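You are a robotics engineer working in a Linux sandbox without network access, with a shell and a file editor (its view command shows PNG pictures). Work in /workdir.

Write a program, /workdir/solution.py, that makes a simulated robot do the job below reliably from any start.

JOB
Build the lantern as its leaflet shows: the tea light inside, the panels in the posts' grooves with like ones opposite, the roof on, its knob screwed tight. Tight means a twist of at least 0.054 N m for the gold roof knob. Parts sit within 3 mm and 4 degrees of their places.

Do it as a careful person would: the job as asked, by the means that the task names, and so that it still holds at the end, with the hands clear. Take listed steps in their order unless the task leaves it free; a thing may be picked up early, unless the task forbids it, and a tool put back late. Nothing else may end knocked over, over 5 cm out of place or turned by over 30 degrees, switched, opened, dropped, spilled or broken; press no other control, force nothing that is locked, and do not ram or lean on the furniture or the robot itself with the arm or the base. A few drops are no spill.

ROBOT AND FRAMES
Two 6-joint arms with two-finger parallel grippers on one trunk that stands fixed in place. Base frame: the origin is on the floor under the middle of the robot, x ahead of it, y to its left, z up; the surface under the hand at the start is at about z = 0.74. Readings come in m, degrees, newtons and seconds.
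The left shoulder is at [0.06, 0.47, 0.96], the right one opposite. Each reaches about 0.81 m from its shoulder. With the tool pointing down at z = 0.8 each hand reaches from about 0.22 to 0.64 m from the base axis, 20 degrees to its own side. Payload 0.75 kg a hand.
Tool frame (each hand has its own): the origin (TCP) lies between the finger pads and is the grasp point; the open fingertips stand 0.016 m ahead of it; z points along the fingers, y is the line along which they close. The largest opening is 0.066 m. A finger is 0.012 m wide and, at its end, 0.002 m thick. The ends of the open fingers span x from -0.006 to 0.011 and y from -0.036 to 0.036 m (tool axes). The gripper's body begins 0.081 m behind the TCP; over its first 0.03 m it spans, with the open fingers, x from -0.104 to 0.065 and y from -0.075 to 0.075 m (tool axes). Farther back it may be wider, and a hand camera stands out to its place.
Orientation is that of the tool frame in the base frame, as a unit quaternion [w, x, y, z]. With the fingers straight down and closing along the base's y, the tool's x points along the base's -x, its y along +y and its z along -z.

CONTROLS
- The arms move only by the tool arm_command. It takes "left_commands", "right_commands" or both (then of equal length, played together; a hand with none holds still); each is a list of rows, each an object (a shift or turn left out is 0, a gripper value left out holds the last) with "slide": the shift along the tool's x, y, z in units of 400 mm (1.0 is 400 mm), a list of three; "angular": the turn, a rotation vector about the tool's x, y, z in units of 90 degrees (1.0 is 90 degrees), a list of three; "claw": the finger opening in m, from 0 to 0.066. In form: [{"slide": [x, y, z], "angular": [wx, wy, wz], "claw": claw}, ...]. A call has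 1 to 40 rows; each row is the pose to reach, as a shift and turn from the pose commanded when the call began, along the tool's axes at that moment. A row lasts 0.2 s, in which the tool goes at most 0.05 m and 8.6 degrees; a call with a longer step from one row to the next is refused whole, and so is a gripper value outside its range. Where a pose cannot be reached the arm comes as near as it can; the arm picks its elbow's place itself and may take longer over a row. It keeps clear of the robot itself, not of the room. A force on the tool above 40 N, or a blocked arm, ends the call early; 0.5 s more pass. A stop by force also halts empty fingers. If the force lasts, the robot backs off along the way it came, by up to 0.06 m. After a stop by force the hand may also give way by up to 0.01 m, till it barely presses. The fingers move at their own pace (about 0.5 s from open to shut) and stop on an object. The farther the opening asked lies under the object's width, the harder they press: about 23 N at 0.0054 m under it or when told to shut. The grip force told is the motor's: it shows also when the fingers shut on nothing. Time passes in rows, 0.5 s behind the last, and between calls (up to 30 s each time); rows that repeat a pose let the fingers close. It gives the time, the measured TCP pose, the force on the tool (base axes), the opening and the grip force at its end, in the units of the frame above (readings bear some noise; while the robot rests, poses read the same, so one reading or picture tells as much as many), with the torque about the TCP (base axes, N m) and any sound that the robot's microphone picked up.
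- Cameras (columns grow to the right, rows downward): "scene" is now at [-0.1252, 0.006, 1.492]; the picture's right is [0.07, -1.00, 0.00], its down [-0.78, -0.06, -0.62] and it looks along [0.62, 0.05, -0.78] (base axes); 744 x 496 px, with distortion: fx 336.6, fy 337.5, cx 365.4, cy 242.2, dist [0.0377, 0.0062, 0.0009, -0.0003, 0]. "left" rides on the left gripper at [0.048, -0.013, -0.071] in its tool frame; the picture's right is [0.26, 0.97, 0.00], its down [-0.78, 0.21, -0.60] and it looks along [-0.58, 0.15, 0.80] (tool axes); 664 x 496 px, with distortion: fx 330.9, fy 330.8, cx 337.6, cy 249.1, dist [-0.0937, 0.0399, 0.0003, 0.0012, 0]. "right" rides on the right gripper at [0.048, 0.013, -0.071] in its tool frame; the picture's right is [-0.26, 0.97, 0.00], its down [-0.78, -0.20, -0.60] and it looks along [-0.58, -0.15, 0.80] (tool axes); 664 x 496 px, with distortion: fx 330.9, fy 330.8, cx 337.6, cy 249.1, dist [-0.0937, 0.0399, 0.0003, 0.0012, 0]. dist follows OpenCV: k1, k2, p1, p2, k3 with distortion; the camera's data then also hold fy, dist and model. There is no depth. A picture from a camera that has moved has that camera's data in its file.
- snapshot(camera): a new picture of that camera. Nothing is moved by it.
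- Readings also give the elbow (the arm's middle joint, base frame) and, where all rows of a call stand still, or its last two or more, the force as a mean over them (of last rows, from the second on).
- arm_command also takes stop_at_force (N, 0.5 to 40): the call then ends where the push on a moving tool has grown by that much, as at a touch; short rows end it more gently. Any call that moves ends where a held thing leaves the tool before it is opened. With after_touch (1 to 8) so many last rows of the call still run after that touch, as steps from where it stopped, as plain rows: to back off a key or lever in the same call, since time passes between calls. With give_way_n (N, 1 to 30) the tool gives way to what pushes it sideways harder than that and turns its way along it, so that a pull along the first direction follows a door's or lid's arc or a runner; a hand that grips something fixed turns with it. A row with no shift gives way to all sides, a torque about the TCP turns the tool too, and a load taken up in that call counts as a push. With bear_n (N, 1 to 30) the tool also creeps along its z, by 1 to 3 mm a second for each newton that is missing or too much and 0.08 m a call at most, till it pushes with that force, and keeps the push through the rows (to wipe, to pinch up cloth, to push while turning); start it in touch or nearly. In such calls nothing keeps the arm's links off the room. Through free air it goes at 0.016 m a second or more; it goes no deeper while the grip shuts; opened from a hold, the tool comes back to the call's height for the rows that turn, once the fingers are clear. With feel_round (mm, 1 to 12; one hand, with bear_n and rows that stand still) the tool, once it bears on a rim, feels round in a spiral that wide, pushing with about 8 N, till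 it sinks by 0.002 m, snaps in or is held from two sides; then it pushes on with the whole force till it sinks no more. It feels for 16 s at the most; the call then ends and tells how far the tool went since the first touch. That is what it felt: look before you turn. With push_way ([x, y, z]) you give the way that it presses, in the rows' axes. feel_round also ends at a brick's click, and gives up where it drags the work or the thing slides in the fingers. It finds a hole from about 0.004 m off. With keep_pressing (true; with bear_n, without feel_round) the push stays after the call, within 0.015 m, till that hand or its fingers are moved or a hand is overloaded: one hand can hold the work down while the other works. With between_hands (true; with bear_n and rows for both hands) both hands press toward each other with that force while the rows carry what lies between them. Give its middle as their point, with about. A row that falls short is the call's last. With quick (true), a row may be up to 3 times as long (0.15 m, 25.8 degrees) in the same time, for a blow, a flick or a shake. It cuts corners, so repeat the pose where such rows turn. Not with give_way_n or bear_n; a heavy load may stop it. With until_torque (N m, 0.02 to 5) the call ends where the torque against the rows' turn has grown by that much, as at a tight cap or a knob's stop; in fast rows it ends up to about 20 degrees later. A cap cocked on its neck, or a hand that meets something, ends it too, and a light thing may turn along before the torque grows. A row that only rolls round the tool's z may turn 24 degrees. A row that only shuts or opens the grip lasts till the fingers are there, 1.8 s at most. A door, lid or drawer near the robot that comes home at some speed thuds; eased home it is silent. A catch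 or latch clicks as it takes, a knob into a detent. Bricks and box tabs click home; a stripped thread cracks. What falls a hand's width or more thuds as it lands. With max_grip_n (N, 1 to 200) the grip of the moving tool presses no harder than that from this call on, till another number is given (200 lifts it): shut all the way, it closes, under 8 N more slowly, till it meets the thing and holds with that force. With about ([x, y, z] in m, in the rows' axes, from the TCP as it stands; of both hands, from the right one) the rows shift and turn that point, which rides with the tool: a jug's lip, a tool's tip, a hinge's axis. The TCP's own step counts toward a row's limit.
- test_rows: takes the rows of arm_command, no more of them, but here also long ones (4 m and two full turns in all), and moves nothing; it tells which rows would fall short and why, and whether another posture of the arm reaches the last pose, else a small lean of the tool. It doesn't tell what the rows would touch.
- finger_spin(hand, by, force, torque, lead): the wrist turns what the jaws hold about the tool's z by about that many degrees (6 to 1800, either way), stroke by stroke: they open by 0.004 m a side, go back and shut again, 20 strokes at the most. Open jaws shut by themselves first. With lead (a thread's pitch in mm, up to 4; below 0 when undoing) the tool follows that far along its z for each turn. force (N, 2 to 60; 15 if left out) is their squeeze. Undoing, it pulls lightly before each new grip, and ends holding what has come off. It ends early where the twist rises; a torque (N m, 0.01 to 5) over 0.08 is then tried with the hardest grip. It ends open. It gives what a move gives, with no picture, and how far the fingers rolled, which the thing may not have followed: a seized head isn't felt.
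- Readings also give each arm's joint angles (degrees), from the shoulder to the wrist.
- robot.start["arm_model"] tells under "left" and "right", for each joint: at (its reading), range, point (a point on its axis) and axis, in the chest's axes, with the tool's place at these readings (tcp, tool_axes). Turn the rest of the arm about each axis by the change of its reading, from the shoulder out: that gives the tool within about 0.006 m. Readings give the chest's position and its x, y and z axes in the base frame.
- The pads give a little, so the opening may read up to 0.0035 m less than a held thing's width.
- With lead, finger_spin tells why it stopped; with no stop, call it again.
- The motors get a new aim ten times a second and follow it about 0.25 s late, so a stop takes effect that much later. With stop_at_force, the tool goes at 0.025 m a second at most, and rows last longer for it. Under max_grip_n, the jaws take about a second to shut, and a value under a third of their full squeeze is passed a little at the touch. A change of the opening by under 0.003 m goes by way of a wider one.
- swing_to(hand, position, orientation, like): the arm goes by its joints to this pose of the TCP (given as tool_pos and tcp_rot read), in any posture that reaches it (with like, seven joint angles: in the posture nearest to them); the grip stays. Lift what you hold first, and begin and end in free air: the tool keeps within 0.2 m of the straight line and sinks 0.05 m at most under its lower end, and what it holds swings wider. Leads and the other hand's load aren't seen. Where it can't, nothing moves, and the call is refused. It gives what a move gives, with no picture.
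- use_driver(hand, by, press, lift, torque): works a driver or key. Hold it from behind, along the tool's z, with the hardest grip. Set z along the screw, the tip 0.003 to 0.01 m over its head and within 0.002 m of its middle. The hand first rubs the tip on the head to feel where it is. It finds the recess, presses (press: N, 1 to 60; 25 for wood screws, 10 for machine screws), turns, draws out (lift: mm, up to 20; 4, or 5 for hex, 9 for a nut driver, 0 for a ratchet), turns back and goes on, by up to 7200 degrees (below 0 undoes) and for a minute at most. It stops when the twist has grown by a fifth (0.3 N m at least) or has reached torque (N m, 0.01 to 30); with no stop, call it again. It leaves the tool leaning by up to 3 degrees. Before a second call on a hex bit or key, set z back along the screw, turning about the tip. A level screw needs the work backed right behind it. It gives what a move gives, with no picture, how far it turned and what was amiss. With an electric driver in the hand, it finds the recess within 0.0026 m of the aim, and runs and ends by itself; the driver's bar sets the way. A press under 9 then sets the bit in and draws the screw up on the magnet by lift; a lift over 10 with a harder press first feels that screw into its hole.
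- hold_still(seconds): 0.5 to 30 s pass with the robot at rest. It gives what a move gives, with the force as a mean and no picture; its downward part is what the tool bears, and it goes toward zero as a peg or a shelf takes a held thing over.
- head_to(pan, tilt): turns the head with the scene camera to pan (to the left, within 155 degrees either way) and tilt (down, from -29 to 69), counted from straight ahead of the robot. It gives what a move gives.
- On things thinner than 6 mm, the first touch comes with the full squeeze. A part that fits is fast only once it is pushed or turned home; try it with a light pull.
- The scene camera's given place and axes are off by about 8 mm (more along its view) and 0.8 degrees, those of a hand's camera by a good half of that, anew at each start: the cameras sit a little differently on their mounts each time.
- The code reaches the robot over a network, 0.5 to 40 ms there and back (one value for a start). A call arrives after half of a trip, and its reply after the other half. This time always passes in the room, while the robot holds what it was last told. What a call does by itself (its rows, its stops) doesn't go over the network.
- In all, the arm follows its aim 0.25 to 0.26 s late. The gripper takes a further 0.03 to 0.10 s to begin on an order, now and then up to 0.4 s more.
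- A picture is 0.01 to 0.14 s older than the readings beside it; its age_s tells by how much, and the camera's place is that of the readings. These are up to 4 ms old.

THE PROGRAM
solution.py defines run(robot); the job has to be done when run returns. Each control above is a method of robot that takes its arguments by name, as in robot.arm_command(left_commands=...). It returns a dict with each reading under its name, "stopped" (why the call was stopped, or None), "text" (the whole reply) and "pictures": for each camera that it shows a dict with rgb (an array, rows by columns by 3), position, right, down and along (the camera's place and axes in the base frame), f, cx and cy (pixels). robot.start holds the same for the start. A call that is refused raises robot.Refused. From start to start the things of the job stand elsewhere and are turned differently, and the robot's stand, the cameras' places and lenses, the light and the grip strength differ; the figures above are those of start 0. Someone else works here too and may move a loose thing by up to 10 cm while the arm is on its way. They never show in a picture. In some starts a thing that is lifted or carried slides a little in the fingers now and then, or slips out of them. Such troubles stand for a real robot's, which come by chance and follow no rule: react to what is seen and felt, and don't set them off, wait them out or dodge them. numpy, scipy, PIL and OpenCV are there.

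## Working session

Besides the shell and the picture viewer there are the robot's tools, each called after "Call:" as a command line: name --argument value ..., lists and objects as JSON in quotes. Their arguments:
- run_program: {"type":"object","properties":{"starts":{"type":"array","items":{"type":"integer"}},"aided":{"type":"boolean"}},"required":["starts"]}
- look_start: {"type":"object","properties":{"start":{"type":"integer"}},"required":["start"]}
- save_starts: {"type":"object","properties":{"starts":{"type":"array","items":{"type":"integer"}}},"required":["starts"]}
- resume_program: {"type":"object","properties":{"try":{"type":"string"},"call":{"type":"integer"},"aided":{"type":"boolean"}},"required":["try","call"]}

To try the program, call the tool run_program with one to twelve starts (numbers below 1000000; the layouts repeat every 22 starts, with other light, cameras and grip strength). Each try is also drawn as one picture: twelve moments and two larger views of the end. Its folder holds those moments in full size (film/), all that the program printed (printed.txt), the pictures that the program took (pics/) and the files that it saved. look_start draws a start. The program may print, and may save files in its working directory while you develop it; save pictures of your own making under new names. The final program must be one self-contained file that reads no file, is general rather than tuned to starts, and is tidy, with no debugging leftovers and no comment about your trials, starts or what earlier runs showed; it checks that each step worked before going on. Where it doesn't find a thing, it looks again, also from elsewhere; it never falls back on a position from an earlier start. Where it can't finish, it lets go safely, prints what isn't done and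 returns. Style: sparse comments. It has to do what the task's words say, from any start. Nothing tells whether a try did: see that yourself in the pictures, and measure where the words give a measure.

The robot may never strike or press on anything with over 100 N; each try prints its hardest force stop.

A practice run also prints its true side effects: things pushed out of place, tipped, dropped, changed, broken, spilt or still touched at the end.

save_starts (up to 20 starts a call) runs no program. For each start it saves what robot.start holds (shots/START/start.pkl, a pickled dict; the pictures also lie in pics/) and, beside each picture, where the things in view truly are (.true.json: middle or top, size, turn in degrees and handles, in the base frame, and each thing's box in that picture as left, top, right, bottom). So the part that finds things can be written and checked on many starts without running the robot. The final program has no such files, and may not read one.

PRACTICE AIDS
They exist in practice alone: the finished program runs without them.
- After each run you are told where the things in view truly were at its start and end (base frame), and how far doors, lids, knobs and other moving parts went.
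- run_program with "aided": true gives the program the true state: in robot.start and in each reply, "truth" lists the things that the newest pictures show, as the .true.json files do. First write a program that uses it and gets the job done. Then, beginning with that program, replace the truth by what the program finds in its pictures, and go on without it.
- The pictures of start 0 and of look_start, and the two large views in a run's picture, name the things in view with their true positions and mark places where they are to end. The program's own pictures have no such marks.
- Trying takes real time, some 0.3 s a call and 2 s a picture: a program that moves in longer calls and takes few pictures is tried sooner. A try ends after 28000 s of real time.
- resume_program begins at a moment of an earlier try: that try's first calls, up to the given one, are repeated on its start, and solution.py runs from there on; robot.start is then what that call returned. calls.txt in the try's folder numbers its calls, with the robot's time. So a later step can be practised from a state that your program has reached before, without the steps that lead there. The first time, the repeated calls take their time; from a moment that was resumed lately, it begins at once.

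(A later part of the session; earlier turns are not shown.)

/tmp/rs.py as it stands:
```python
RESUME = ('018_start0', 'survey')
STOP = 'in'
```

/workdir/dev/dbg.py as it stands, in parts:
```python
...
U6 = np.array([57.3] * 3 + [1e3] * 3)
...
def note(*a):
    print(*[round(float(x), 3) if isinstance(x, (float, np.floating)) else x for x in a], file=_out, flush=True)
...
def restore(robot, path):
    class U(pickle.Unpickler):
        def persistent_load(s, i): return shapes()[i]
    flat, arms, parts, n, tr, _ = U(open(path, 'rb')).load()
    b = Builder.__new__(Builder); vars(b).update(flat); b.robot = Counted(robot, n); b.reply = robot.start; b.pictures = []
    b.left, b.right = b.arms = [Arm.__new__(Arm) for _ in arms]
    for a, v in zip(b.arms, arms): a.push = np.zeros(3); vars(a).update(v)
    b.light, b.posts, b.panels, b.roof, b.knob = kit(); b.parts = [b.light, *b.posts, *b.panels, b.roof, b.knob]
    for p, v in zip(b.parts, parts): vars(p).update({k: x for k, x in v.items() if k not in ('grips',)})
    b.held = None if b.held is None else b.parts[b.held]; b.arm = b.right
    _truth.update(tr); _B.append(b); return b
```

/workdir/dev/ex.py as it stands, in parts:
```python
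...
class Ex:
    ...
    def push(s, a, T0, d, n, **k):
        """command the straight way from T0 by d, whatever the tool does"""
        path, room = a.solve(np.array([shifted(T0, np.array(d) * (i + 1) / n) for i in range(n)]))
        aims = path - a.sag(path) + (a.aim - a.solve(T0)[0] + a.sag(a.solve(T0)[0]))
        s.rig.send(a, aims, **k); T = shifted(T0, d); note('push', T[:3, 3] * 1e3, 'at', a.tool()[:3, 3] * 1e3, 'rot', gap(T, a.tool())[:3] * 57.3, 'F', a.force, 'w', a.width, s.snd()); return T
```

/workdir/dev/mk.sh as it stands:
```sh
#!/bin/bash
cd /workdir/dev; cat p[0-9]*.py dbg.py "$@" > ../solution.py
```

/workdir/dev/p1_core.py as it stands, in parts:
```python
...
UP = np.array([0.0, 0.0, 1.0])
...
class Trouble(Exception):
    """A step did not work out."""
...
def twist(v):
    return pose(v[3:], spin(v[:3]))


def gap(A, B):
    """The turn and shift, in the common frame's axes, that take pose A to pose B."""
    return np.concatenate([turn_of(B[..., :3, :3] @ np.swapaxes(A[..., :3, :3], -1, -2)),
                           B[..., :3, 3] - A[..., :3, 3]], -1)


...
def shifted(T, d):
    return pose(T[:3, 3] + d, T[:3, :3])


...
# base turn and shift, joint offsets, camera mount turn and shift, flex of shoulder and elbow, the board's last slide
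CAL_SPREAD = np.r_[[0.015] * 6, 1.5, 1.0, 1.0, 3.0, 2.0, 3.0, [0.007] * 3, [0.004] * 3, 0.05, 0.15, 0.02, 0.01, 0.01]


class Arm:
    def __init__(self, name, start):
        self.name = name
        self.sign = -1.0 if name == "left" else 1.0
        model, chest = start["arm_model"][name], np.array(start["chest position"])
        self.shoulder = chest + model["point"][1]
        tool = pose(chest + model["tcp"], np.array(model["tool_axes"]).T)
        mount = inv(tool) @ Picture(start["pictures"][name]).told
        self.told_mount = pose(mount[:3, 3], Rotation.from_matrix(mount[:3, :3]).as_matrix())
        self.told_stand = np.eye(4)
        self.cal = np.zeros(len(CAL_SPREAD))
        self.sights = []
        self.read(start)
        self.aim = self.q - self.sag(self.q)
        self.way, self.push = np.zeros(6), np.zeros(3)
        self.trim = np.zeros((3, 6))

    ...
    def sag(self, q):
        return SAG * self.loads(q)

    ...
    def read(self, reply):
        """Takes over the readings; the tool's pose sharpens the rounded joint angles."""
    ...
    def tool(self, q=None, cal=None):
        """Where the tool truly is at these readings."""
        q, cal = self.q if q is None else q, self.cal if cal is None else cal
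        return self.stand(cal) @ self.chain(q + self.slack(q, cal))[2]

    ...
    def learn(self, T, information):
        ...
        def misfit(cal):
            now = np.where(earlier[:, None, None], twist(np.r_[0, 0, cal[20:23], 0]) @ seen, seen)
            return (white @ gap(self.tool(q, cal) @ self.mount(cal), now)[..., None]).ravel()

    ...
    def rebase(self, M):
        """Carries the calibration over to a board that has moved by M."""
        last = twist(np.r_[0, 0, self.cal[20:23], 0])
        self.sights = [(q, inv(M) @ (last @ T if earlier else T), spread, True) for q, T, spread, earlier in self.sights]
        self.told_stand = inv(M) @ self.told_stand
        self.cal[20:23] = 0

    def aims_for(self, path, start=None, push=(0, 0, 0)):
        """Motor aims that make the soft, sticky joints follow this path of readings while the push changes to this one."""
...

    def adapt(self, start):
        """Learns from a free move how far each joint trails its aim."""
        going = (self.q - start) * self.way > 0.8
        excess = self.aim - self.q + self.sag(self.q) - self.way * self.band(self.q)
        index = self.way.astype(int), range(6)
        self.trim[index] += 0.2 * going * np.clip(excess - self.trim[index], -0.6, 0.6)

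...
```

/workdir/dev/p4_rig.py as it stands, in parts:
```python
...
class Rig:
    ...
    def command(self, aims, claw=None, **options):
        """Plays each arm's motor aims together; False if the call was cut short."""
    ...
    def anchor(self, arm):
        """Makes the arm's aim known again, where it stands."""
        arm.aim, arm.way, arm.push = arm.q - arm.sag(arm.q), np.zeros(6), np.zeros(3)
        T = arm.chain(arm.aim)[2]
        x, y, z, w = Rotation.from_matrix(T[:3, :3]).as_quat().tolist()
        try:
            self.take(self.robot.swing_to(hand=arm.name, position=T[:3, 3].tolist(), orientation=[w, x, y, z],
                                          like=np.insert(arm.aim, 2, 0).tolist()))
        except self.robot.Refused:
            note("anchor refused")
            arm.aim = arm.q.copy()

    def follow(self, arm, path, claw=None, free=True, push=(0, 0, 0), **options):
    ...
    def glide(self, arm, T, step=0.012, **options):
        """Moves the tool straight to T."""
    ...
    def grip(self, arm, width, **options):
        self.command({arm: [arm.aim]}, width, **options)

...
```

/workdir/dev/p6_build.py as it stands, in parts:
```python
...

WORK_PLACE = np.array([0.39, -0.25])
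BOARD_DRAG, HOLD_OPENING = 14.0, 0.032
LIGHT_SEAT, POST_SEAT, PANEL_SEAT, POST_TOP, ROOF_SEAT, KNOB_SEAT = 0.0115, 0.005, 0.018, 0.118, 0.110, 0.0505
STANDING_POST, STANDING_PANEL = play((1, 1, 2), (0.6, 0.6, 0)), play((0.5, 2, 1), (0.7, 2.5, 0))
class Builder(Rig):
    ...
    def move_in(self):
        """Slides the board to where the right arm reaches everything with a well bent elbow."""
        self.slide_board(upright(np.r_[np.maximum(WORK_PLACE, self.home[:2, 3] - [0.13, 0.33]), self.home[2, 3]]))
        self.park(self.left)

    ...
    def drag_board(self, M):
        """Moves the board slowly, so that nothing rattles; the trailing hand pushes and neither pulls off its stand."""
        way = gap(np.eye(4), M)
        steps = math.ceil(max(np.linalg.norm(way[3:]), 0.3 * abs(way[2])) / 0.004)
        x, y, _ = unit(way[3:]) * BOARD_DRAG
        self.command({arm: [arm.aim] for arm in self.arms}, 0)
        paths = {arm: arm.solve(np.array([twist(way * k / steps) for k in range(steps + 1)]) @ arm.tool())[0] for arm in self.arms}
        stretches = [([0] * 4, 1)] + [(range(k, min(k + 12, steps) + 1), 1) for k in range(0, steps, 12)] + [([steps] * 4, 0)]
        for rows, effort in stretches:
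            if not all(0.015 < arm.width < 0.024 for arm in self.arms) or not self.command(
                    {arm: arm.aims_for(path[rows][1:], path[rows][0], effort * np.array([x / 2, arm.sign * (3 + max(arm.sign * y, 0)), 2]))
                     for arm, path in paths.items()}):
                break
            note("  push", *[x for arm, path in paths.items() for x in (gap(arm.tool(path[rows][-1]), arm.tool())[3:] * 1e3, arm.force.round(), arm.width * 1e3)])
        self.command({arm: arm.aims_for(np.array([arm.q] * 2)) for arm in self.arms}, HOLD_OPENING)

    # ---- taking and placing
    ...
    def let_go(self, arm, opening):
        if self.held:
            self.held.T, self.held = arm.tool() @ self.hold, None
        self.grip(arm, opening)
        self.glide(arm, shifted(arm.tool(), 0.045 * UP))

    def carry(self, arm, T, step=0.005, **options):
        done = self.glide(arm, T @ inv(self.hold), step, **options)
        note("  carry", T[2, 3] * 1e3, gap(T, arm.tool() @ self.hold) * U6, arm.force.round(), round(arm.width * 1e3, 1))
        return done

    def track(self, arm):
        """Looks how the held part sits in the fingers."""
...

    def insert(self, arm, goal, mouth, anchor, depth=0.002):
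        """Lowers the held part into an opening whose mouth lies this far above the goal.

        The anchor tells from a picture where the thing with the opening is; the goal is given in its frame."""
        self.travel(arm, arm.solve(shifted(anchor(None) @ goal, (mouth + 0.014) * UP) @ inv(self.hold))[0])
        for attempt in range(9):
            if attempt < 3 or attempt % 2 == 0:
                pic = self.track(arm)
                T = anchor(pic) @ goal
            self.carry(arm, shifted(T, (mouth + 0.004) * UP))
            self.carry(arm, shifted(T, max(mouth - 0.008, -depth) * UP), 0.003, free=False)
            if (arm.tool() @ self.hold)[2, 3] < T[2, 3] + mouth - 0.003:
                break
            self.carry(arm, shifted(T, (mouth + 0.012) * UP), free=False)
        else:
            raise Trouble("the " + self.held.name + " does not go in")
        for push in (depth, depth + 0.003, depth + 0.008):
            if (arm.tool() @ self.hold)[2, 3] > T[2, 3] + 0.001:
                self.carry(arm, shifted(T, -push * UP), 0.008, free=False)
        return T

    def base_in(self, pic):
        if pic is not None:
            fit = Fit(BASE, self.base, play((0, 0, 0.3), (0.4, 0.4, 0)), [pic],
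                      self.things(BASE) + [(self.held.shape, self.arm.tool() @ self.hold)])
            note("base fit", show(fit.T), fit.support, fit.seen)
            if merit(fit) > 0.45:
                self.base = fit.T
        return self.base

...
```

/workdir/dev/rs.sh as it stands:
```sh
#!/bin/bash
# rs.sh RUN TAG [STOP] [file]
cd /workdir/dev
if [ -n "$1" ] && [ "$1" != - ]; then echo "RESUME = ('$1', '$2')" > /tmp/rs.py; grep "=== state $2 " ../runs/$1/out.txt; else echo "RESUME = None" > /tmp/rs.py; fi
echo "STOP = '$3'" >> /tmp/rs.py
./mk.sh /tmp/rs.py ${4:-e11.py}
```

```bash
cd /workdir/dev; python3 - <<'E'
s=open('p6_build.py').read()
s=s.replace("""        stretches = [([0] * 4, 1)] + [(range(k, min(k + 12, steps) + 1), 1) for k in range(0, steps, 12)] + [([steps] * 4, 0)]
        for rows, effort in stretches:
""","""        for rows in [[0] * 4] + [range(k, min(k + 12, steps) + 1) for k in range(0, steps, 12)]:
""")
s=s.replace("effort * np.array([x / 2, arm.sign * (3 + max(arm.sign * y, 0)), 2]))","(x / 2, arm.sign * (2 + max(arm.sign * y, 0)), 2))")
s=s.replace("        self.command({arm: arm.aims_for(np.array([arm.q] * 2)) for arm in self.arms}, HOLD_OPENING)\n","""        self.command({arm: np.linspace(arm.aim, arm.relax(), 4) for arm in self.arms})
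        self.command({arm: [arm.aim] for arm in self.arms}, HOLD_OPENING)
""")
s=s.replace("BOARD_DRAG, HOLD_OPENING = 14.0","BOARD_DRAG, HOLD_OPENING = 11.0")
open('p6_build.py','w').write(s)
s=open('p1_core.py').read()
s=s.replace("""    def adapt(self, start):""","""    def relax(self):
        \"\"\"The aim at which the arm stays where it is and pushes on nothing.\"\"\"
        self.way, self.push = np.zeros(6), np.zeros(3)
        return self.q - self.sag(self.q)

    def adapt(self, start):""")
s=s.replace("""        self.aim = self.q - self.sag(self.q)
        self.way, self.push = np.zeros(6), np.zeros(3)
""","""        self.aim = self.relax()
""")
s=s.replace("0.05, 0.15, 0.02, 0.01, 0.01]","0.05, 0.15,\n                   0.006, 0.006, 0.02, 0.01, 0.01, 0.0015]")
s=s.replace("twist(np.r_[0, 0, cal[20:23], 0])","twist(cal[20:])").replace("twist(np.r_[0, 0, self.cal[20:23], 0])","twist(self.cal[20:])").replace("self.cal[20:23] = 0","self.cal[20:] = 0")
open('p1_core.py','w').write(s)
s=open('p4_rig.py').read()
s=s.replace("arm.aim, arm.way, arm.push = arm.q - arm.sag(arm.q), np.zeros(6), np.zeros(3)","arm.aim = arm.relax()")
open('p4_rig.py','w').write(s)
s=open('dbg.py').read()
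s=s.replace("vars(a).update(v)\n","vars(a).update(v); a.cal = np.r_[a.cal, np.zeros(len(CAL_SPREAD) - len(a.cal))]\n",1)
open('dbg.py','w').write(s)
E
./rs.sh 018_start0 survey; cat > o.sh <<'E'
#!/bin/bash
# o.sh RUN [from-state]
f=$(ls -d /workdir/runs/$1*/ | head -1)out.txt
if [ -n "$2" ]; then sed -n "/=== state $2 /,\$p" $f; else cat $f; fi | grep -v "^  pic\|^look .* miss \[" | cut -c1-200
E
chmod +x o.sh
```

```text
=== state survey call 23 t 53.2
```

Call:
resume_program --try "018_start0" --call 23 --aided true

```text
start 0: the program crashed; ended at 428 s after 250 calls; force stops 4, the hardest at 41 N; side effects: none; picture: runs/024_start0/film.png
truly, at the start (base frame, m): battery tea light middle [0.46, -0.081, 0.771], turned 3.0 degrees; grooved corner post middle [0.41, -0.125, 0.809], turned 0.0 degrees; grooved corner post middle [0.41, -0.175, 0.809], turned 0.0 degrees; grooved corner post middle [0.41, -0.225, 0.809], turned 90.0 degrees; grooved corner post middle [0.41, -0.275, 0.809], turned -90.0 degrees; white snowflake panel middle [0.599, 0.17, 0.8], turned -90.0 degrees; red star panel middle [0.559, -0.25, 0.8], turned -90.0 degrees; white snowflake panel middle [0.599, -0.13, 0.8], turned -90.0 degrees; red star panel middle [0.559, 0.29, 0.8], turned -90.0 degrees; lantern roof middle [0.403, 0.241, 0.781], turned -149.0 degrees; gold roof knob middle [0.356, 0.063, 0.767], turned -175.0 degrees; blue project board middle [0.5, 0.02, 0.754], turned -90.0 degrees; lantern base middle [0.54, 0.02, 0.761], turned -90.0 degrees
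truly, at the end (base frame, m): grooved corner post middle [0.407, -0.112, 0.812], turned 91.0 degrees; grooved corner post middle [0.407, -0.196, 0.812], turned -180.0 degrees; grooved corner post middle [0.492, -0.196, 0.813], turned -90.0 degrees; grooved corner post middle [0.491, -0.112, 0.813], turned 0.0 degrees; red star panel middle [0.449, -0.196, 0.817], turned -180.0 degrees; white snowflake panel middle [0.407, -0.154, 0.817], turned -90.0 degrees; red star panel middle [0.448, -0.112, 0.817], turned -180.0 degrees; lantern roof middle [0.449, -0.155, 0.892], turned -179.0 degrees; gold roof knob middle [0.263, -0.107, 0.765], turned -177.0 degrees; lantern base middle [0.45, -0.154, 0.76], turned -90.0 degrees; blue project board middle [0.41, -0.154, 0.753], turned -90.0 degrees; lantern leaflet middle [0.813, 0.004, 0.873], turned -94.0 degrees; address label middle [0.626, 0.46, 0.815], turned -90.0 degrees; label feeder middle [0.666, 0.46, 0.777], turned -90.0 degrees; red mailer right inner wall middle [0.46, 0.522, 0.741], turned to 0.0 degrees (shut 90.0, open 0.0)
truly, parts that move: red mailer right front ear turns from 90 (shut) to 0 (open) degrees: -0 at the start, -0 to -0 on the way, -0 at the end; red mailer front wall turns from 90 (shut) to 0 (open) degrees: 0 at the start, 0 to 0 on the way, 0 at the end; red mailer right wall top turns from 90 (shut) to 0 (open) degrees: 0 at the start, 0 to 0 on the way, 0 at the end; red mailer right outer wall turns from 90 (shut) to 0 (open) degrees: -0 at the start, -0 to -0 on the way, -0 at the end; red mailer right inner wall turns from 90 (shut) to 0 (open) degrees: 0 at the start, 0 to 0 on the way, 0 at the end; red mailer right back ear turns from 90 (shut) to 0 (open) degrees: 0 at the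 start, 0 to 0 on the way, 0 at the end
Traceback (most recent call last):
  File "solution.py", line 1457, in run
    try: step()
         ~~~~^^
  File "solution.py", line 1194, in move_back
    self.slide_board(shifted(self.home, [-0.008, -0.012, 0]))
    ~~~~~~~~~~~~~~~~^^^^^^^^^^^^^^^^^^^^^^^^^^^^^^^^^^^^^^^^^
  File "solution.py", line 1216, in slide_board
    raise Trouble("the board does not slide")
<run_path>.Trouble: the board does not slide
```

```bash
cd /workdir/dev; ./o.sh 024 | grep "push\|carry\|===\|TRUE\|check\|cut\|plan"
```

```text
  push [ 0.14 -0.14 -0.03] [-4. 12.  4.] 19.1 [-0.04 -0.1  -0.1 ] [-0. -5.  4.] 18.8
  push [ 1.4  -1.12 -0.22] [11. 10.  0.] 19.1 [-0.93  3.2   0.69] [ 9.  2. -5.] 18.9
  push [-0.34 -1.97 -0.4 ] [12.  8. -1.] 19.1 [-0.96  5.67  1.4 ] [ 7.  3. -2.] 18.9
  push [-1.49 -4.05 -0.1 ] [12.  5.  0.] 19.2 [-0.5   4.9   1.77] [ 9.  4. -6.] 18.9
  push [ 0.27 -4.37  0.43] [-6. 14.  4.] 19.2 [-0.31  5.18  1.95] [ 8.  3. -3.] 18.9
  push [-2.08 -5.85 -0.21] [-5. 12.  1.] 19.1 [-0.79  4.24  1.99] [ 8.  2. -7.] 18.8
  push [-0.09 -3.37 -0.29] [-5. 14.  2.] 19.1 [0.04 6.88 1.97] [-2.  9.  7.] 18.8
  push [ 0.44 -3.48 -0.33] [-1. 11.  2.] 19.2 [0.03 6.99 1.73] [-3. 10.  4.] 18.9
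=== state in call 46 t 100.5
plan tea light 2.073 [ -40.04 -101.      0.      0.      0.  ] -> [ 40.    0.   11.5 -60.    0. ] lean -10.0 [ 0.   0.  16.5]
    TRUE light(-1 1 z32 y-57 t0) 
  carry 22.0 [-0.17  0.01 -0.31  0.68 -0.71 -1.01] [2. 1. 3.] 36.5
  carry 10.0 [-0.01  0.01 -0.21 -0.05 -0.67  1.88] [-1. -1.  7.] 36.5
    TRUE light(0 -1 z11 y-57 t1) 
check tea light [-0.16 -0.15  0.    0.27 -0.76  0.18] 0.86 105.404
=== state light call 59 t 118.9
plan post 1.836 [ -90.15 -145.04    1.     -0.16    0.05] -> [-2.08 42.35  5.   89.99  0.  ] lean -10.0 [ 0.  0. 88.]
    TRUE post(-44 43 z31 y90 t1) 
  carry 22.0 [-0.03  0.05 -0.29  0.44 -0.76 -0.51] [1. 1. 3.] 15.1
  carry 10.0 [ 0.04 -0.13  0.01  0.64  0.27  0.16] [2. 1. 3.] 15.1
  carry 3.0 [ 0.16 -0.23  0.26  0.44  0.74  2.44] [-1. -0. 10.] 15.1
    TRUE light(0 -1 z11 y-56 t1) post(-43 41 z3 y92 t1) 
check post [-0.21  0.02  1.13 -0.2  -0.37  0.22] 0.945 164.484
=== state post0 call 73 t 141.0
plan post 1.845 [ -89.77 -194.97    1.     -0.15    0.1 ] -> [  -2.09  -42.09    5.   -179.99    0.  ] lean -15.0 [ 0.  0. 88.]
    TRUE post(-44 -42 z31 y-180 t1) 
  carry 22.0 [ 0.37  0.24  0.2  -1.34  1.59 -1.39] [1. 1. 3.] 15.3
  carry 10.0 [ 0.49 -0.19  0.53  0.96  3.6   6.22] [-1.  0. 14.] 16.0
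  carry 30.0 [ 0.2   0.08 -0.09 -0.97 -0.72 -0.68] [ 0.  0. -4.] 15.3
    TRUE post(-44 -44 z30 y-180 t1) 
  carry 22.0 [ 0.24  0.29 -0.31 -0.27 -0.75  0.79] [1. 2. 3.] 15.3
  carry 10.0 [-0.04  0.26  0.04 -1.11 -0.44 -0.98] [3. 1. 2.] 15.2
  carry 3.0 [ 0.05  0.04 -0.01 -0.47  0.16  1.52] [1. 0. 8.] 15.2
    TRUE post(-42 -42 z3 y-180 t1) 
check post [-0.16  0.06  0.01  0.21  0.13  0.47] 0.939 257.299
=== state post1 call 91 t 167.8
plan post 1.862 [ -90.04 -245.02    1.     90.14    0.05] -> [ 82.07 -41.87   5.   -89.82   0.  ] lean -15.0 [ 0.  0. 88.]
    TRUE post(41 -44 z34 y-89 t0) 
  carry 22.0 [-0.12  0.28 -0.07 -0.73 -0.3  -3.13] [ 1. -0.  4.] 15.4
  carry 10.0 [-0.08  0.13  0.15 -0.44 -0.26  1.26] [1. 1. 3.] 15.4
  carry 3.0 [ 0.16 -0.26  0.01  1.55  0.95  3.61] [ 0. -1. 11.] 15.5
  carry 0.0 [ 0.57 -0.74 -0.39  3.03  2.91  5.18] [-1. -1. 16.] 15.7
    TRUE post(-42 -42 z3 y-179 t1) post(42 -42 z4 y-89 t1) 
check post [-0.37  0.14 -0.02  0.56 -0.12 -0.2 ] 0.912 156.655
=== state post2 call 107 t 190.9
plan post 1.961 [ -90.21 -294.91    1.    -89.28    0.16] -> [81.8  42.38  5.    0.15  0.  ] lean -15.0 [ 0.  0. 88.]
    TRUE post(43 41 z34 y0 t2) 
  carry 22.0 [ 0.06  0.41 -0.08 -0.34 -0.73 -2.49] [0. 0. 2.] 15.1
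  carry 10.0 [ 0.12  0.07 -0.16  0.35 -0.09  1.37] [3. 0. 2.] 15.1
  carry 3.0 [ 0.16 -0.07 -0.14  1.12  0.74  2.04] [1. 2. 7.] 15.1
    TRUE post(-43 42 z3 y92 t1) post(42 42 z4 y1 t1) 
check post [-0.12  0.    0.17 -0.    0.01  0.38] 0.884 238.679
=== state post3 call 123 t 218.6
plan panel 1.828 [ 100.3  -150.09    0.     -0.11    1.45] -> [-1.94  0.14 18.    0.27  0.  ] lean -10.0 [ 0.  0. 84.]
    TRUE post(41 42 z4 y1 t1) panel(-44 0 z129 y-90 t1) 
  carry 122.0 [ 0.25 -0.29  0.07  1.53  1.66  0.23] [ 2. -0.  4.] 1.2
  carry 110.0 [ 0.14 -0.3  -0.04  1.11  0.92  0.27] [2. 0. 3.] 1.2
  carry 16.0 [ 0.11 -0.15 -0.12  0.7   0.58  1.67] [0. 1. 6.] 1.2
    TRUE post(-42 42 z3 y91 t1) post(-42 -43 z3 y-180 t1) panel(-42 -1 z17 y-90 t1) 
check panel [ 0.01 -0.11 -0.07 -0.03 -0.   -0.05] 1.0 43.0
=== state panel0 call 137 t 239.4
plan panel 2.145 [100.41 150.16   0.     0.03   1.39] -> [82.1  -0.19 18.    0.33  0.  ] lean -20.0 [ 0.  0. 78.]
    TRUE panel(40 -2 z130 y-89 t1) 
  carry 122.0 [ 0.17  0.12 -0.13 -0.84  0.76 -0.26] [ 1. -0.  3.] 1.5
  carry 110.0 [-0.08 -0.13 -0.06  0.93  0.02 -0.04] [2. 1. 3.] 1.5
  carry 16.0 [ 0.11 -0.5  -0.07  2.29  0.94  3.13] [0. 0. 8.] 1.5
  carry 13.0 [ 0.54 -0.66 -0.22  2.64  2.71  5.35] [1. 2. 9.] 1.5
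    TRUE post(42 -42 z4 y-90 t1) panel(42 0 z18 y-90 t1) 
check panel [ 0.01 -0.13 -0.1  -0.03 -0.   -0.07] 0.99 42.95
=== state panel1 call 153 t 258.9
plan panel 1.839 [  60.4  -270.02    0.      0.33    1.67] -> [ 40.34 -42.2   18.   -89.67   0.  ] lean -10.0 [ 0.  0. 84.]
    TRUE panel(0 -42 z131 y-179 t1) 
  carry 122.0 [ 0.27 -0.2   0.1   0.54  2.03  1.91] [1. 2. 3.] 1.6
  carry 110.0 [ 0.29 -0.11  0.09  0.77  0.93  0.68] [1. 0. 2.] 1.6
  carry 16.0 [ 0.28 -0.03  0.21  0.15  1.4   1.74] [ 1. -1.  6.] 1.6
    TRUE post(-43 42 z3 y90 t1) post(42 42 z4 y0 t1) panel(42 1 z18 y-90 t1) panel(-1 -42 z17 y-180 t1) panel(-42 0 z17 y-90 t1) 
check panel [-0.45 -0.   -0.01 -0.    0.12 -0.18] 0.989 44.0
=== state panel2 call 167 t 280.0
plan panel 2.393 [ 60.49 270.35   0.    -0.27   1.63] -> [ 39.75  41.79  18.   -89.64   0.  ] lean -25.0 [ 0.  0. 84.]
    TRUE panel(0 44 z130 y-179 t0) 
  carry 122.0 [-0.07  0.15  0.17  0.33  1.38 -0.42] [6. 6. 1.] 1.5
  carry 110.0 [-0.1   0.43  0.21 -1.69  0.32 -0.73] [0. 1. 4.] 1.5
  carry 16.0 [-0.16  0.23  0.4  -0.62  0.13  1.8 ] [-0.  1.  7.] 1.5
    TRUE post(-43 41 z3 y90 t1) panel(-42 -1 z17 y-89 t1) panel(-1 42 z17 y-179 t1) 
check panel [-0.01  0.05  0.41 -0.    0.   -0.01] 0.995 35.683
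=== state panel3 call 181 t 301.6
plan roof 1.896 [-96.95 221.16   0.    30.72   0.  ] -> [ 40.11   0.15 110.   -89.53   0.  ] lean -15.0 [ 0.  0. 45.]
plan roof 1.901 [-91.34 225.21   0.    29.2    0.  ] -> [ 40.11   0.15 110.     0.47   0.  ] lean -15.0 [ 0.  0. 45.]
    TRUE roof(-1 -1 z130 y-180 t1) 
  carry 122.0 [-0.05  0.07  0.15 -0.35  1.28 -1.46] [2. 1. 2.] 28.8
  carry 110.0 [-0.1  -0.27 -0.2  -0.83 -0.92  1.41] [2. 1. 7.] 29.2
  carry 108.0 [ 0.09 -0.24 -0.03  0.39  0.44  3.56] [-6. -5.  6.] 29.2
  carry 105.0 [ 0.61 -0.82 -0.09  3.36  1.77  6.39] [-1. -0. 15.] 29.2
  carry 100.0 [ 0.62 -1.46 -0.07  5.61  1.69 11.05] [-0.  0. 18.] 29.2
    TRUE post(42 42 z4 y1 t0) panel(0 -41 z17 y-180 t1) panel(-43 0 z17 y-90 t1) roof(-1 -1 z110 y-179 t1) 
check roof [-0.17  0.05 -0.01 -0.41 -0.37  1.43] 0.97 255.0
=== state roof call 199 t 327.4
  push [ 0.08 -0.   -0.09] [-6.  6.  1.] 18.9 [ 0.12  0.17 -0.01] [ -4. -11.   6.] 19.0
  push [-2.38 -3.76 -0.3 ] [ 4. -8. -7.] 18.9 [-1.63 -0.16 -1.44] [-11. -10.   6.] 19.0
  push [-11.97 -15.93   0.81] [  4. -16.  -8.] 19.5 [-11.54  -6.63  -2.93] [-28. -19.  11.] 18.9
cut short stopped in row 4 (right hand): the force on the tool passed its limit at 41 N (the readings are from after the stop); the commanded pose is now the measured one ['time_s: 352.7', "left joint
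    TRUE post(-42 -42 z4 y-180 t1) post(42 -41 z4 y-90 t0) post(41 43 z4 y1 t0) panel(-1 -41 z17 y-180 t0) panel(-1 42 z17 y-179 t0) roof(-1 0 z110 y-179 t0) 
  push [0.08 0.09 0.01] [-7.  4.  3.] 19.0 [0.1  0.31 0.09] [-10. -10.   5.] 19.0
cut short stopped in row 9 (right hand): the force on the tool passed its limit at 40 N (the readings are from after the stop); the commanded pose is now the measured one ['time_s: 375.6', "left joint
    TRUE panel(-1 42 z17 y-180 t0) 
  push [0.02 0.18 0.01] [-6.  6.  5.] 19.2 [0.01 0.3  0.09] [ -7. -11.   3.] 19.0
cut short stopped in row 9 (right hand): the force on the tool passed its limit at 40 N (the readings are from after the stop); the commanded pose is now the measured one ['time_s: 397.7', "left joint
    TRUE post(42 -42 z4 y-90 t0) post(41 42 z4 y0 t0) panel(-1 -42 z17 y-180 t0) roof(-1 -1 z110 y-179 t0) 
  push [ 0.11  0.17 -0.1 ] [-14.   7.   7.] 19.1 [0.   0.3  0.07] [-12. -10.   4.] 19.1
cut short stopped in row 7 (right hand): the force on the tool passed its limit at 40 N (the readings are from after the stop); the commanded pose is now the measured one ['time_s: 420.1', "left joint
=== state crash call 273 t 428.1
```

View /workdir/runs/024_start0/film.png

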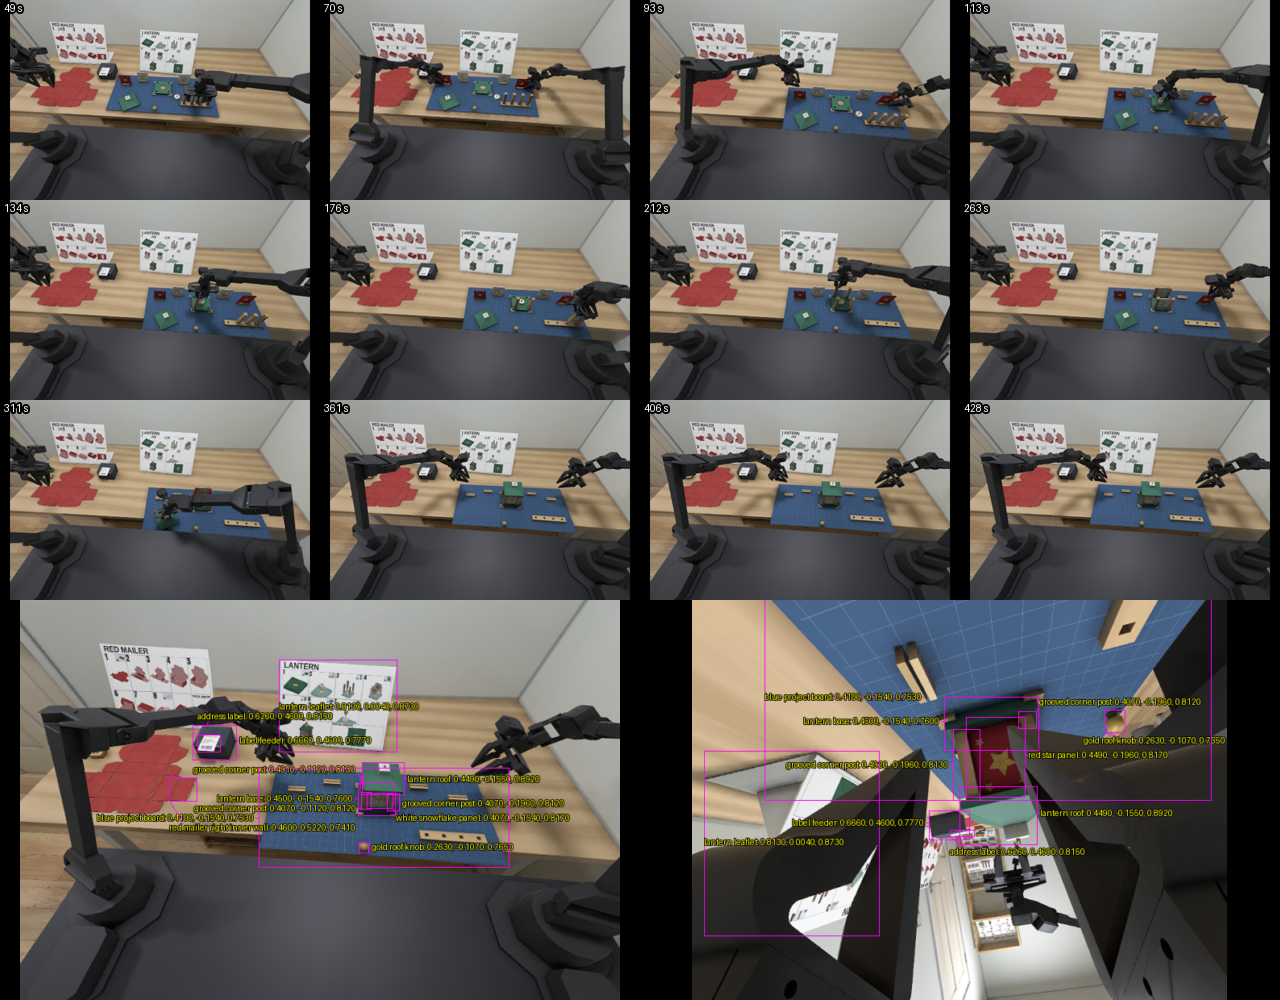

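```bash
cd /workdir/dev; ./o.sh 024 roof | cut -c1-160; ls ../runs/024_start0/film; ls ../runs/024_start0/pic0*.pkl | tail -14
```

```text
=== state roof call 199 t 327.4
hold left 0.361 (array([ 60.  , 278.37,  21.86, -90.  , 140.  ]), 40.0)
hold right 0.292 (array([  60.  , -278.37,   21.86,   90.  ,  140.  ]), 40.0)
at hold [ 0.18 -0.19 -0.04  0.6  -0.77 -0.16]
at hold [-0.19 -0.07 -0.19 -0.89 -0.1  -0.56]
  push [ 0.08 -0.   -0.09] [-6.  6.  1.] 18.9 [ 0.12  0.17 -0.01] [ -4. -11.   6.] 19.0
  push [-2.38 -3.76 -0.3 ] [ 4. -8. -7.] 18.9 [-1.63 -0.16 -1.44] [-11. -10.   6.] 19.0
  push [-11.97 -15.93   0.81] [  4. -16.  -8.] 19.5 [-11.54  -6.63  -2.93] [-28. -19.  11.] 18.9
cut short stopped in row 4 (right hand): the force on the tool passed its limit at 41 N (the readings are from after the stop); the commanded pose is now the me
board 0.721 0.689 419.409 [ 0.41 -0.17  0.76] -0.239 1.069
hold left 0.335 (array([ 60.  , 278.37,  21.86, -90.  , 140.  ]), 40.0)
hold right 0.292 (array([  60.  , -278.37,   21.86,   90.  ,  140.  ]), 40.0)
    TRUE post(-42 -42 z4 y-180 t1) post(42 -41 z4 y-90 t0) post(41 43 z4 y1 t0) panel(-1 -41 z17 y-180 t0) panel(-1 42 z17 y-179 t0) roof(-1 0 z110 y-179 t0) 
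at hold [-0.17 -0.04  0.11  1.37  0.56  0.75]
at hold [ 0.11  0.4  -0.   -1.98  0.28 -2.18]
  push [0.08 0.09 0.01] [-7.  4.  3.] 19.0 [0.1  0.31 0.09] [-10. -10.   5.] 19.0
cut short stopped in row 9 (right hand): the force on the tool passed its limit at 40 N (the readings are from after the stop); the commanded pose is now the me
board 0.72 0.686 425.231 [ 0.41 -0.17  0.76] -0.233 1.063
hold left 0.332 (array([ 60.  , 278.37,  21.86, -90.  , 140.  ]), 40.0)
hold right 0.293 (array([  60.  , -278.37,   21.86,   90.  ,  140.  ]), 40.0)
    TRUE panel(-1 42 z17 y-180 t0) 
at hold [ 0.12  0.1   0.25  0.46 -0.84 -0.55]
at hold [ 0.    0.08  0.03 -0.26  0.26 -0.6 ]
  push [0.02 0.18 0.01] [-6.  6.  5.] 19.2 [0.01 0.3  0.09] [ -7. -11.   3.] 19.0
cut short stopped in row 9 (right hand): the force on the tool passed its limit at 40 N (the readings are from after the stop); the commanded pose is now the me
board 0.724 0.685 418.996 [ 0.41 -0.16  0.76] -0.242 1.068
hold left 0.329 (array([ 60.  , 278.37,  21.86, -90.  , 140.  ]), 40.0)
hold right 0.292 (array([  60.  , -278.37,   21.86,   90.  ,  140.  ]), 40.0)
    TRUE post(42 -42 z4 y-90 t0) post(41 42 z4 y0 t0) panel(-1 -42 z17 y-180 t0) roof(-1 -1 z110 y-179 t0) 
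at hold [-0.23 -0.29  0.08  2.75  0.66  1.42]
at hold [-0.    0.05 -0.31 -1.28 -0.61 -1.2 ]
  push [ 0.11  0.17 -0.1 ] [-14.   7.   7.] 19.1 [0.   0.3  0.07] [-12. -10.   4.] 19.1
cut short stopped in row 7 (right hand): the force on the tool passed its limit at 40 N (the readings are from after the stop); the commanded pose is now the me
board 0.723 0.684 424.903 [ 0.41 -0.16  0.76] -0.226 1.066
=== state crash call 273 t 428.1
00_49s.png
01_70s.png
02_93s.png
03_113s.png
04_134s.png
05_176s.png
06_212s.png
07_263s.png
08_311s.png
09_361s.png
10_406s.png
11_428s.png
../runs/024_start0/pic034.pkl
../runs/024_start0/pic035.pkl
../runs/024_start0/pic036.pkl
../runs/024_start0/pic037.pkl
../runs/024_start0/pic038.pkl
../runs/024_start0/pic039.pkl
../runs/024_start0/pic040.pkl
../runs/024_start0/pic041.pkl
../runs/024_start0/pic042.pkl
../runs/024_start0/pic043.pkl
../runs/024_start0/pic044.pkl
../runs/024_start0/pic045.pkl
../runs/024_start0/pic046.pkl
../runs/024_start0/pic047.pkl
```

```bash
cd /workdir/dev; python3 - <<'E'
s=open('p6_build.py').read()
s=s.replace("self.home[:2, 3] - [0.13, 0.33]","self.home[:2, 3] - LONGEST_SLIDE")
s=s.replace("WORK_PLACE = np.array([0.39, -0.25])","WORK_PLACE, LONGEST_SLIDE = np.array([0.39, -0.25]), np.array([0.078, 0.33])")
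s=s.replace("= 0.0115, 0.005, 0.018, 0.118, 0.110, 0.0505","= 0.012, 0.005, 0.018, 0.118, 0.1115, 0.0505")
a=s.index("        for attempt in range(9):"); b=s.index("    def base_in")
s=s[:a]+'''        for attempt in range(10):
            if attempt < 3 or attempt % 2 == 0:
                T = anchor(self.track(arm)) @ goal
            self.hover(arm, shifted(T, (mouth + 0.004) * UP))
            self.carry(arm, shifted(T, max(mouth - 0.007, -0.001) * UP), 0.003, free=False)
            if self.carried(arm)[2, 3] < T[2, 3] + mouth - 0.003:
                break
            self.carry(arm, shifted(T, (mouth + 0.012) * UP), free=False)
        else:
            raise Trouble("the " + self.held.name + " does not go in")
        self.carry(arm, T, 0.008, free=False)
        for force in (4, 9):
            self.glide(arm, shifted(arm.tool(), (T[2, 3] - self.carried(arm)[2, 3]) * UP), 0.001, free=False, push=-force * UP)
            note("  press", force, gap(T, self.carried(arm)) * U6, arm.force.round())
            if self.carried(arm)[2, 3] < T[2, 3] + 0.0015:
                break
        return T

    def hover(self, arm, T):
        """Brings the held part down to T, anew from above if it arrives off to the side."""
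        for lift in (0.008, 0.008, 0):
            self.carry(arm, T, 0.004)
            if not lift or np.linalg.norm(gap(T, self.carried(arm))[3:5]) < 0.0013:
                return
            self.carry(arm, shifted(T, lift * UP))

    def carried(self, arm):
        return arm.tool() @ self.hold

'''+s[b:]
s=s.replace("def insert(self, arm, goal, mouth, anchor, depth=0.002):","def insert(self, arm, goal, mouth, anchor):")
s=s.replace("""            self.held.T, self.held = arm.tool() @ self.hold, None
        self.grip(arm, opening)
""","""            self.held.T, self.held = self.carried(arm), None
        if arm.push.any():
            self.follow(arm, [arm.q], free=False)
        self.grip(arm, opening)
""")
open('p6_build.py','w').write(s)
E
./rs.sh 018_start0 survey
```

```text
=== state survey call 23 t 53.2
```

Call:
resume_program --try "018_start0" --call 23 --aided true

```text
start 0: the program crashed; ended at 337 s after 183 calls; force stops 0; side effects: none; picture: runs/025_start0/film.png
truly, at the start (base frame, m): battery tea light middle [0.46, -0.081, 0.771], turned 3.0 degrees; grooved corner post middle [0.41, -0.125, 0.809], turned 0.0 degrees; grooved corner post middle [0.41, -0.175, 0.809], turned 0.0 degrees; grooved corner post middle [0.41, -0.225, 0.809], turned 90.0 degrees; grooved corner post middle [0.41, -0.275, 0.809], turned -90.0 degrees; white snowflake panel middle [0.599, 0.17, 0.8], turned -90.0 degrees; red star panel middle [0.559, -0.25, 0.8], turned -90.0 degrees; white snowflake panel middle [0.599, -0.13, 0.8], turned -90.0 degrees; red star panel middle [0.559, 0.29, 0.8], turned -90.0 degrees; lantern roof middle [0.403, 0.241, 0.781], turned -149.0 degrees; gold roof knob middle [0.356, 0.063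, 0.767], turned -175.0 degrees; blue project board middle [0.5, 0.02, 0.754], turned -90.0 degrees; lantern base middle [0.54, 0.02, 0.761], turned -90.0 degrees
truly, at the end (base frame, m): battery tea light middle [0.464, -0.231, 0.791], turned -144.0 degrees; grooved corner post middle [0.421, -0.276, 0.815], turned -179.0 degrees; grooved corner post middle [0.419, -0.193, 0.821], turned 91.0 degrees; grooved corner post middle [0.454, -0.346, 0.76], turned 33.0 degrees; grooved corner post middle [0.503, -0.192, 0.827], turned 1.0 degrees; white snowflake panel middle [0.564, -0.29, 0.756], turned 178.0 degrees; red star panel middle [0.506, -0.317, 0.775], turned 89.0 degrees; white snowflake panel middle [0.419, -0.235, 0.823], turned -89.0 degrees; red star panel middle [0.477, 0.037, 0.8], turned -90.0 degrees; lantern roof middle [0.33, -0.007, 0.781], turned -151.0 degrees; gold roof knob middle [0.276, -0.184, 0.767], turned -178.0 degrees; lantern base middle [0.465, -0.23, 0.769], turned -89.0 degrees; blue project board middle [0.421, -0.233, 0.754], turned -90.0 degrees; red mailer right front ear middle [0.375, 0.595, 0.741], turned to -0.0 degrees (shut 90.0, open 0.0); red mailer front wall middle [0.374, 0.71, 0.741], turned to 0.0 degrees (shut 90.0, open 0.0); red mailer right wall top middle [0.46, 0.554, 0.741], turned to 0.0 degrees (shut 90.0, open 0.0)
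truly, parts that move: red mailer right front ear turns from 90 (shut) to 0 (open) degrees: -0 at the start, -0 to -0 on the way, -0 at the end; red mailer front wall turns from 90 (shut) to 0 (open) degrees: 0 at the start, 0 to 0 on the way, 0 at the end; red mailer right wall top turns from 90 (shut) to 0 (open) degrees: 0 at the start, 0 to 0 on the way, 0 at the end; red mailer right outer wall turns from 90 (shut) to 0 (open) degrees: -0 at the start, -0 to -0 on the way, -0 at the end; red mailer right inner wall turns from 90 (shut) to 0 (open) degrees: 0 at the start, 0 to 0 on the way, 0 at the end; red mailer right back ear turns from 90 (shut) to 0 (open) degrees: 0 at the start, 0 to 0 on the way, 0 at the end
Traceback (most recent call last):
  File "solution.py", line 1472, in run
    try: step()
         ~~~~^^
  File "solution.py", line 1469, in <lambda>
    + [('panel%d' % k, lambda k=k: b.put_panel(sorted(b.panels, key=lambda p: p.shape is PANELS['red'])[k])) for k in range(4)] + [('roof', b.put_roof), ('back', b.move_back)]
                                   ~~~~~~~~~~~^^^^^^^^^^^^^^^^^^^^^^^^^^^^^^^^^^^^^^^^^^^^^^^^^^^^^^^^^^^^^
  File "solution.py", line 1392, in put_panel
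    self.fit_part(panel, [T for goal in self.vacant(goals) for T in panel.turns(goal)], POST_TOP - PANEL_SEAT,
    ~~~~~~~~~~~~~^^^^^^^^^^^^^^^^^^^^^^^^^^^^^^^^^^^^^^^^^^^^^^^^^^^^^^^^^^^^^^^^^^^^^^^^^^^^^^^^^^^^^^^^^^^^^
  File "solution.py", line 1379, in fit_part
    self.check(arm, part, T, spread, slack)
    ~~~~~~~~~~^^^^^^^^^^^^^^^^^^^^^^^^^^^^^
  File "solution.py", line 1371, in check
    raise Trouble("the " + part.name + " is not in its place")
<run_path>.Trouble: the panel is not in its place
```

```bash
cd /workdir/dev; ./o.sh 025 | grep "push\|carry\|press\|===\|check\|cut"
```

```text
  push [-0.03 -0.1   0.12] [-3. 12.  3.] 19.5 [-0.11 -0.1   0.02] [-7. -3.  1.] 19.1
  push [ 0.92 -2.6  -0.16] [13.  7. -8.] 19.6 [-1.82  4.41  0.52] [ 8.  2. -5.] 19.2
  push [-1.1  -4.14  0.35] [11.  7. -5.] 19.5 [-0.72  4.97  1.28] [ 7.  3. -3.] 19.2
  push [-0.43 -4.89  0.67] [-6. 12.  5.] 19.5 [-0.86  5.75  1.63] [ 9.  4. -6.] 19.2
  push [-0.3  -4.72  0.3 ] [-4. 10. -2.] 19.6 [-0.99  8.28  2.4 ] [ 6.  3. -0.] 19.2
  push [ 0.61 -4.78  0.39] [ 3.  5. -5.] 19.5 [-0.65  8.29  2.02] [-6.  8.  2.] 19.2
  push [-1.07 -4.84  0.62] [-6. 15.  1.] 19.5 [-0.32  8.55  1.64] [-5.  9.  4.] 19.2
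=== state in call 45 t 103.6
  carry 22.0 [-0.47  0.41 -0.06 -0.87 -3.32 -2.13] [-6. -2.  2.] 36.1
  carry 30.0 [-0.18  0.26 -0.35 -0.57  0.07  0.21] [-0. -0. -4.] 36.1
  carry 22.0 [-0.13  0.51 -0.29 -0.82 -2.   -2.54] [0. 0. 3.] 36.1
  carry 30.0 [-0.41  0.41 -0.31 -0.61 -1.26 -1.38] [-1. -1. -5.] 36.1
  carry 22.0 [-0.09  0.2   0.14 -1.03 -0.16 -0.7 ] [1. 0. 3.] 36.1
  carry 11.0 [-0.13  0.24  0.19 -1.2   0.04  0.54] [-0. -0.  5.] 36.1
  carry 12.0 [ 0.07  0.03 -0.46  0.11 -0.51 -0.  ] [ 7.  4. -3.] 36.1
  press 4 [ 0.19 -0.02 -0.67  0.09 -0.54 -0.13] [ 8.  4. -2.]
check tea light [ 0.15 -0.09  0.   -0.89 -1.1  -0.53] 0.864 106.653
=== state light call 65 t 133.7
  carry 22.0 [-0.08  0.15 -0.11 -0.47  0.77 -1.08] [1. 1. 3.] 15.5
  carry 11.0 [ 0.17  0.29 -0.32 -0.18 -0.72 -1.1 ] [1. 0. 2.] 15.5
  carry 5.0 [ 0.15 -0.01 -0.13  0.16 -0.52  1.86] [1. 1. 3.] 15.5
  press 4 [-0.19 -0.15  0.35 -0.27 -0.73  0.12] [-1. -2.  9.]
check post [-0.21  0.06  0.55 -0.1  -0.05 -0.59] 0.895 135.41
=== state post0 call 81 t 158.5
  carry 22.0 [-0.03  0.18  0.15  0.61 -0.46  0.36] [0. 1. 3.] 15.2
  carry 11.0 [ 0.33 -0.43  0.32  3.42  1.98  6.37] [ 1. -0. 11.] 15.2
  carry 30.0 [-0.02  0.18 -0.03 -0.14  0.43 -0.43] [ 0. -1. -5.] 15.2
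  carry 22.0 [0.12 0.11 0.09 0.51 0.84 2.27] [ 7.  4. -2.] 15.2
  carry 11.0 [-0.   -0.07  0.33 -0.01  0.52  0.57] [2. 0. 4.] 15.2
  carry 5.0 [-0.09  0.2  -0.01 -0.4  -0.03 -0.18] [1. 1. 5.] 15.2
  press 4 [ 0.08 -0.27  0.01  1.46  0.26 -0.45] [ 1.  4. 12.]
check post [-0.05 -0.02  0.54  0.02 -0.01  0.24] 0.954 166.703
=== state post1 call 101 t 187.5
  carry 22.0 [-0.35  0.12  0.    0.84 -1.54 -0.38] [2. 1. 3.] 15.3
  carry 30.0 [ 0.03 -0.18 -0.5   1.27 -0.31  0.46] [ 0.  0. -3.] 15.3
  carry 22.0 [ 0.04 -0.06 -0.01  0.64 -0.24 -0.48] [2. 0. 3.] 15.3
  carry 11.0 [ 0.32 -0.36 -0.2   1.76  1.68  6.02] [-0. -1. 10.] 15.4
  carry 30.0 [-0.04 -0.3  -0.09  0.46  0.06 -1.  ] [-2.  0. -5.] 15.4
  carry 22.0 [-0.21 -0.13 -0.28 -0.23 -0.74 -0.33] [2. 1. 3.] 15.4
  carry 11.0 [ 0.07 -0.01 -0.32  0.45  0.27 -0.3 ] [1. 0. 2.] 15.4
  carry 5.0 [ 0.08  0.05  0.02  0.02  0.02 -0.28] [2. 0. 4.] 15.3
  press 4 [ 0.28 -0.01 -0.11  0.41  0.08 -0.6 ] [ 3.  1. 12.]
check post [-0.13 -0.14  0.4   0.74 -0.2  -0.28] 0.874 159.931
=== state post2 call 123 t 218.4
  carry 22.0 [ 0.02  0.44  0.23 -2.5  -1.93 -2.7 ] [-2. -1.  0.] 15.3
  carry 30.0 [ 0.07  0.1   0.06 -0.55 -0.61 -0.12] [ 2.  1. -3.] 15.3
  carry 22.0 [ 0.06 -0.03  0.25  0.13 -0.2   0.61] [1. 1. 2.] 15.3
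  carry 11.0 [-0.09 -0.27  0.58  1.4   0.19  1.23] [2. 1. 2.] 15.3
  carry 5.0 [-0.07 -0.17  0.48  0.53  0.09 -0.07] [1. 0. 5.] 15.3
  press 4 [ 0.02 -0.25  0.25  0.8   0.15 -0.16] [ 2.  1. 10.]
check post [-0.13 -0.16  0.36 -0.02 -0.18  0.15] 0.882 239.202
=== state post3 call 141 t 246.6
  carry 122.0 [ 0.1  -0.45  0.12  1.31  1.19  1.36] [2. 1. 3.] 1.6
  carry 130.0 [-0.05 -0.03 -0.08  1.25  1.2   0.85] [-0. -1. -4.] 1.6
  carry 122.0 [ 0.04 -0.13 -0.07  2.65  0.61 -1.01] [1. 0. 3.] 1.6
  carry 130.0 [-0.17 -0.01 -0.02  0.45  0.8  -1.5 ] [-0. -0. -4.] 1.6
  carry 122.0 [ 0.06 -0.27  0.09  0.96  0.72 -1.64] [1. 1. 3.] 1.6
  carry 111.0 [ 0.06 -0.21  0.02  0.96 -0.28 -0.75] [ 1. -0.  2.] 1.6
  carry 18.0 [ 0.14 -0.01  0.18 -0.11  0.1  -0.02] [2. 0. 3.] 1.6
  press 4 [ 0.25 -0.21 -0.01  0.99  0.27 -0.46] [ 4.  1. 13.]
check panel [-0.   -0.04  0.03 -0.01  0.   -0.02] 0.997 43.0
=== state panel0 call 161 t 272.3
  carry 122.0 [-0.03 -0.09  0.13  0.96 -0.42 -0.98] [10.  5.  1.] 1.5
  carry 111.0 [ 0.1  -0.18 -0.16  0.84  1.7   1.03] [4. 1. 8.] 1.8
  carry 18.0 [ 1.85 -1.44  0.09  4.39 12.76 17.06] [-1.  6. 15.] 1.8
  press 4 [ 3.12 -2.14 -0.3   7.59 19.26  8.85] [ 1.  5. 12.]
  press 9 [ 3.63 -2.43 -0.73  9.19 20.08  2.8 ] [ 2.  4. 15.]
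check panel [-0.12  0.4   1.02  0.11  0.    0.21] 0.846 37.944
=== state panel1 call 179 t 298.0
  carry 122.0 [-0.01  0.12  0.03 -0.19 -1.45 -1.28] [1. 1. 3.] 1.4
  carry 130.0 [-0.07  0.08  0.    0.8   0.01 -0.69] [-0. -0. -4.] 1.4
  carry 122.0 [-0.26  0.23  0.04  0.3   0.66 -0.29] [2. 1. 3.] 1.4
  carry 111.0 [ 0.32 -0.55 -0.18  3.8   1.11  5.32] [ 3.  2. 10.] 1.4
  carry 130.0 [-0.18  0.04  0.02 -0.92  0.7  -0.58] [-0. -0. -5.] 1.4
  carry 122.0 [ 0.38  0.03 -0.   -0.1   1.43  0.53] [8. 4. 1.] 1.4
  carry 130.0 [ 0.08  0.08  0.26 -0.34  0.72 -0.63] [-0. -0. -4.] 1.4
  carry 122.0 [ 0.01  0.15  0.2  -1.17  0.37 -2.13] [-0. -1.  2.] 1.4
  carry 111.0 [ 0.1  -0.42  0.08  2.24  0.62  3.49] [1. 1. 7.] 1.4
  carry 18.0 [ 0.31 -1.32  0.05  9.19 -0.49  7.92] [ 4.  2. 10.] 1.7
  press 4 [ 0.39 -1.76  0.04 10.66 -0.56  1.56] [4. 1. 8.]
  press 9 [ 0.21 -1.79 -0.03 11.13 -1.32 -2.23] [4. 2. 9.]
check panel [ 1.78 -0.14 -0.83  0.   -0.64  1.43] 0.047 81.999
=== state crash call 206 t 337.3
```

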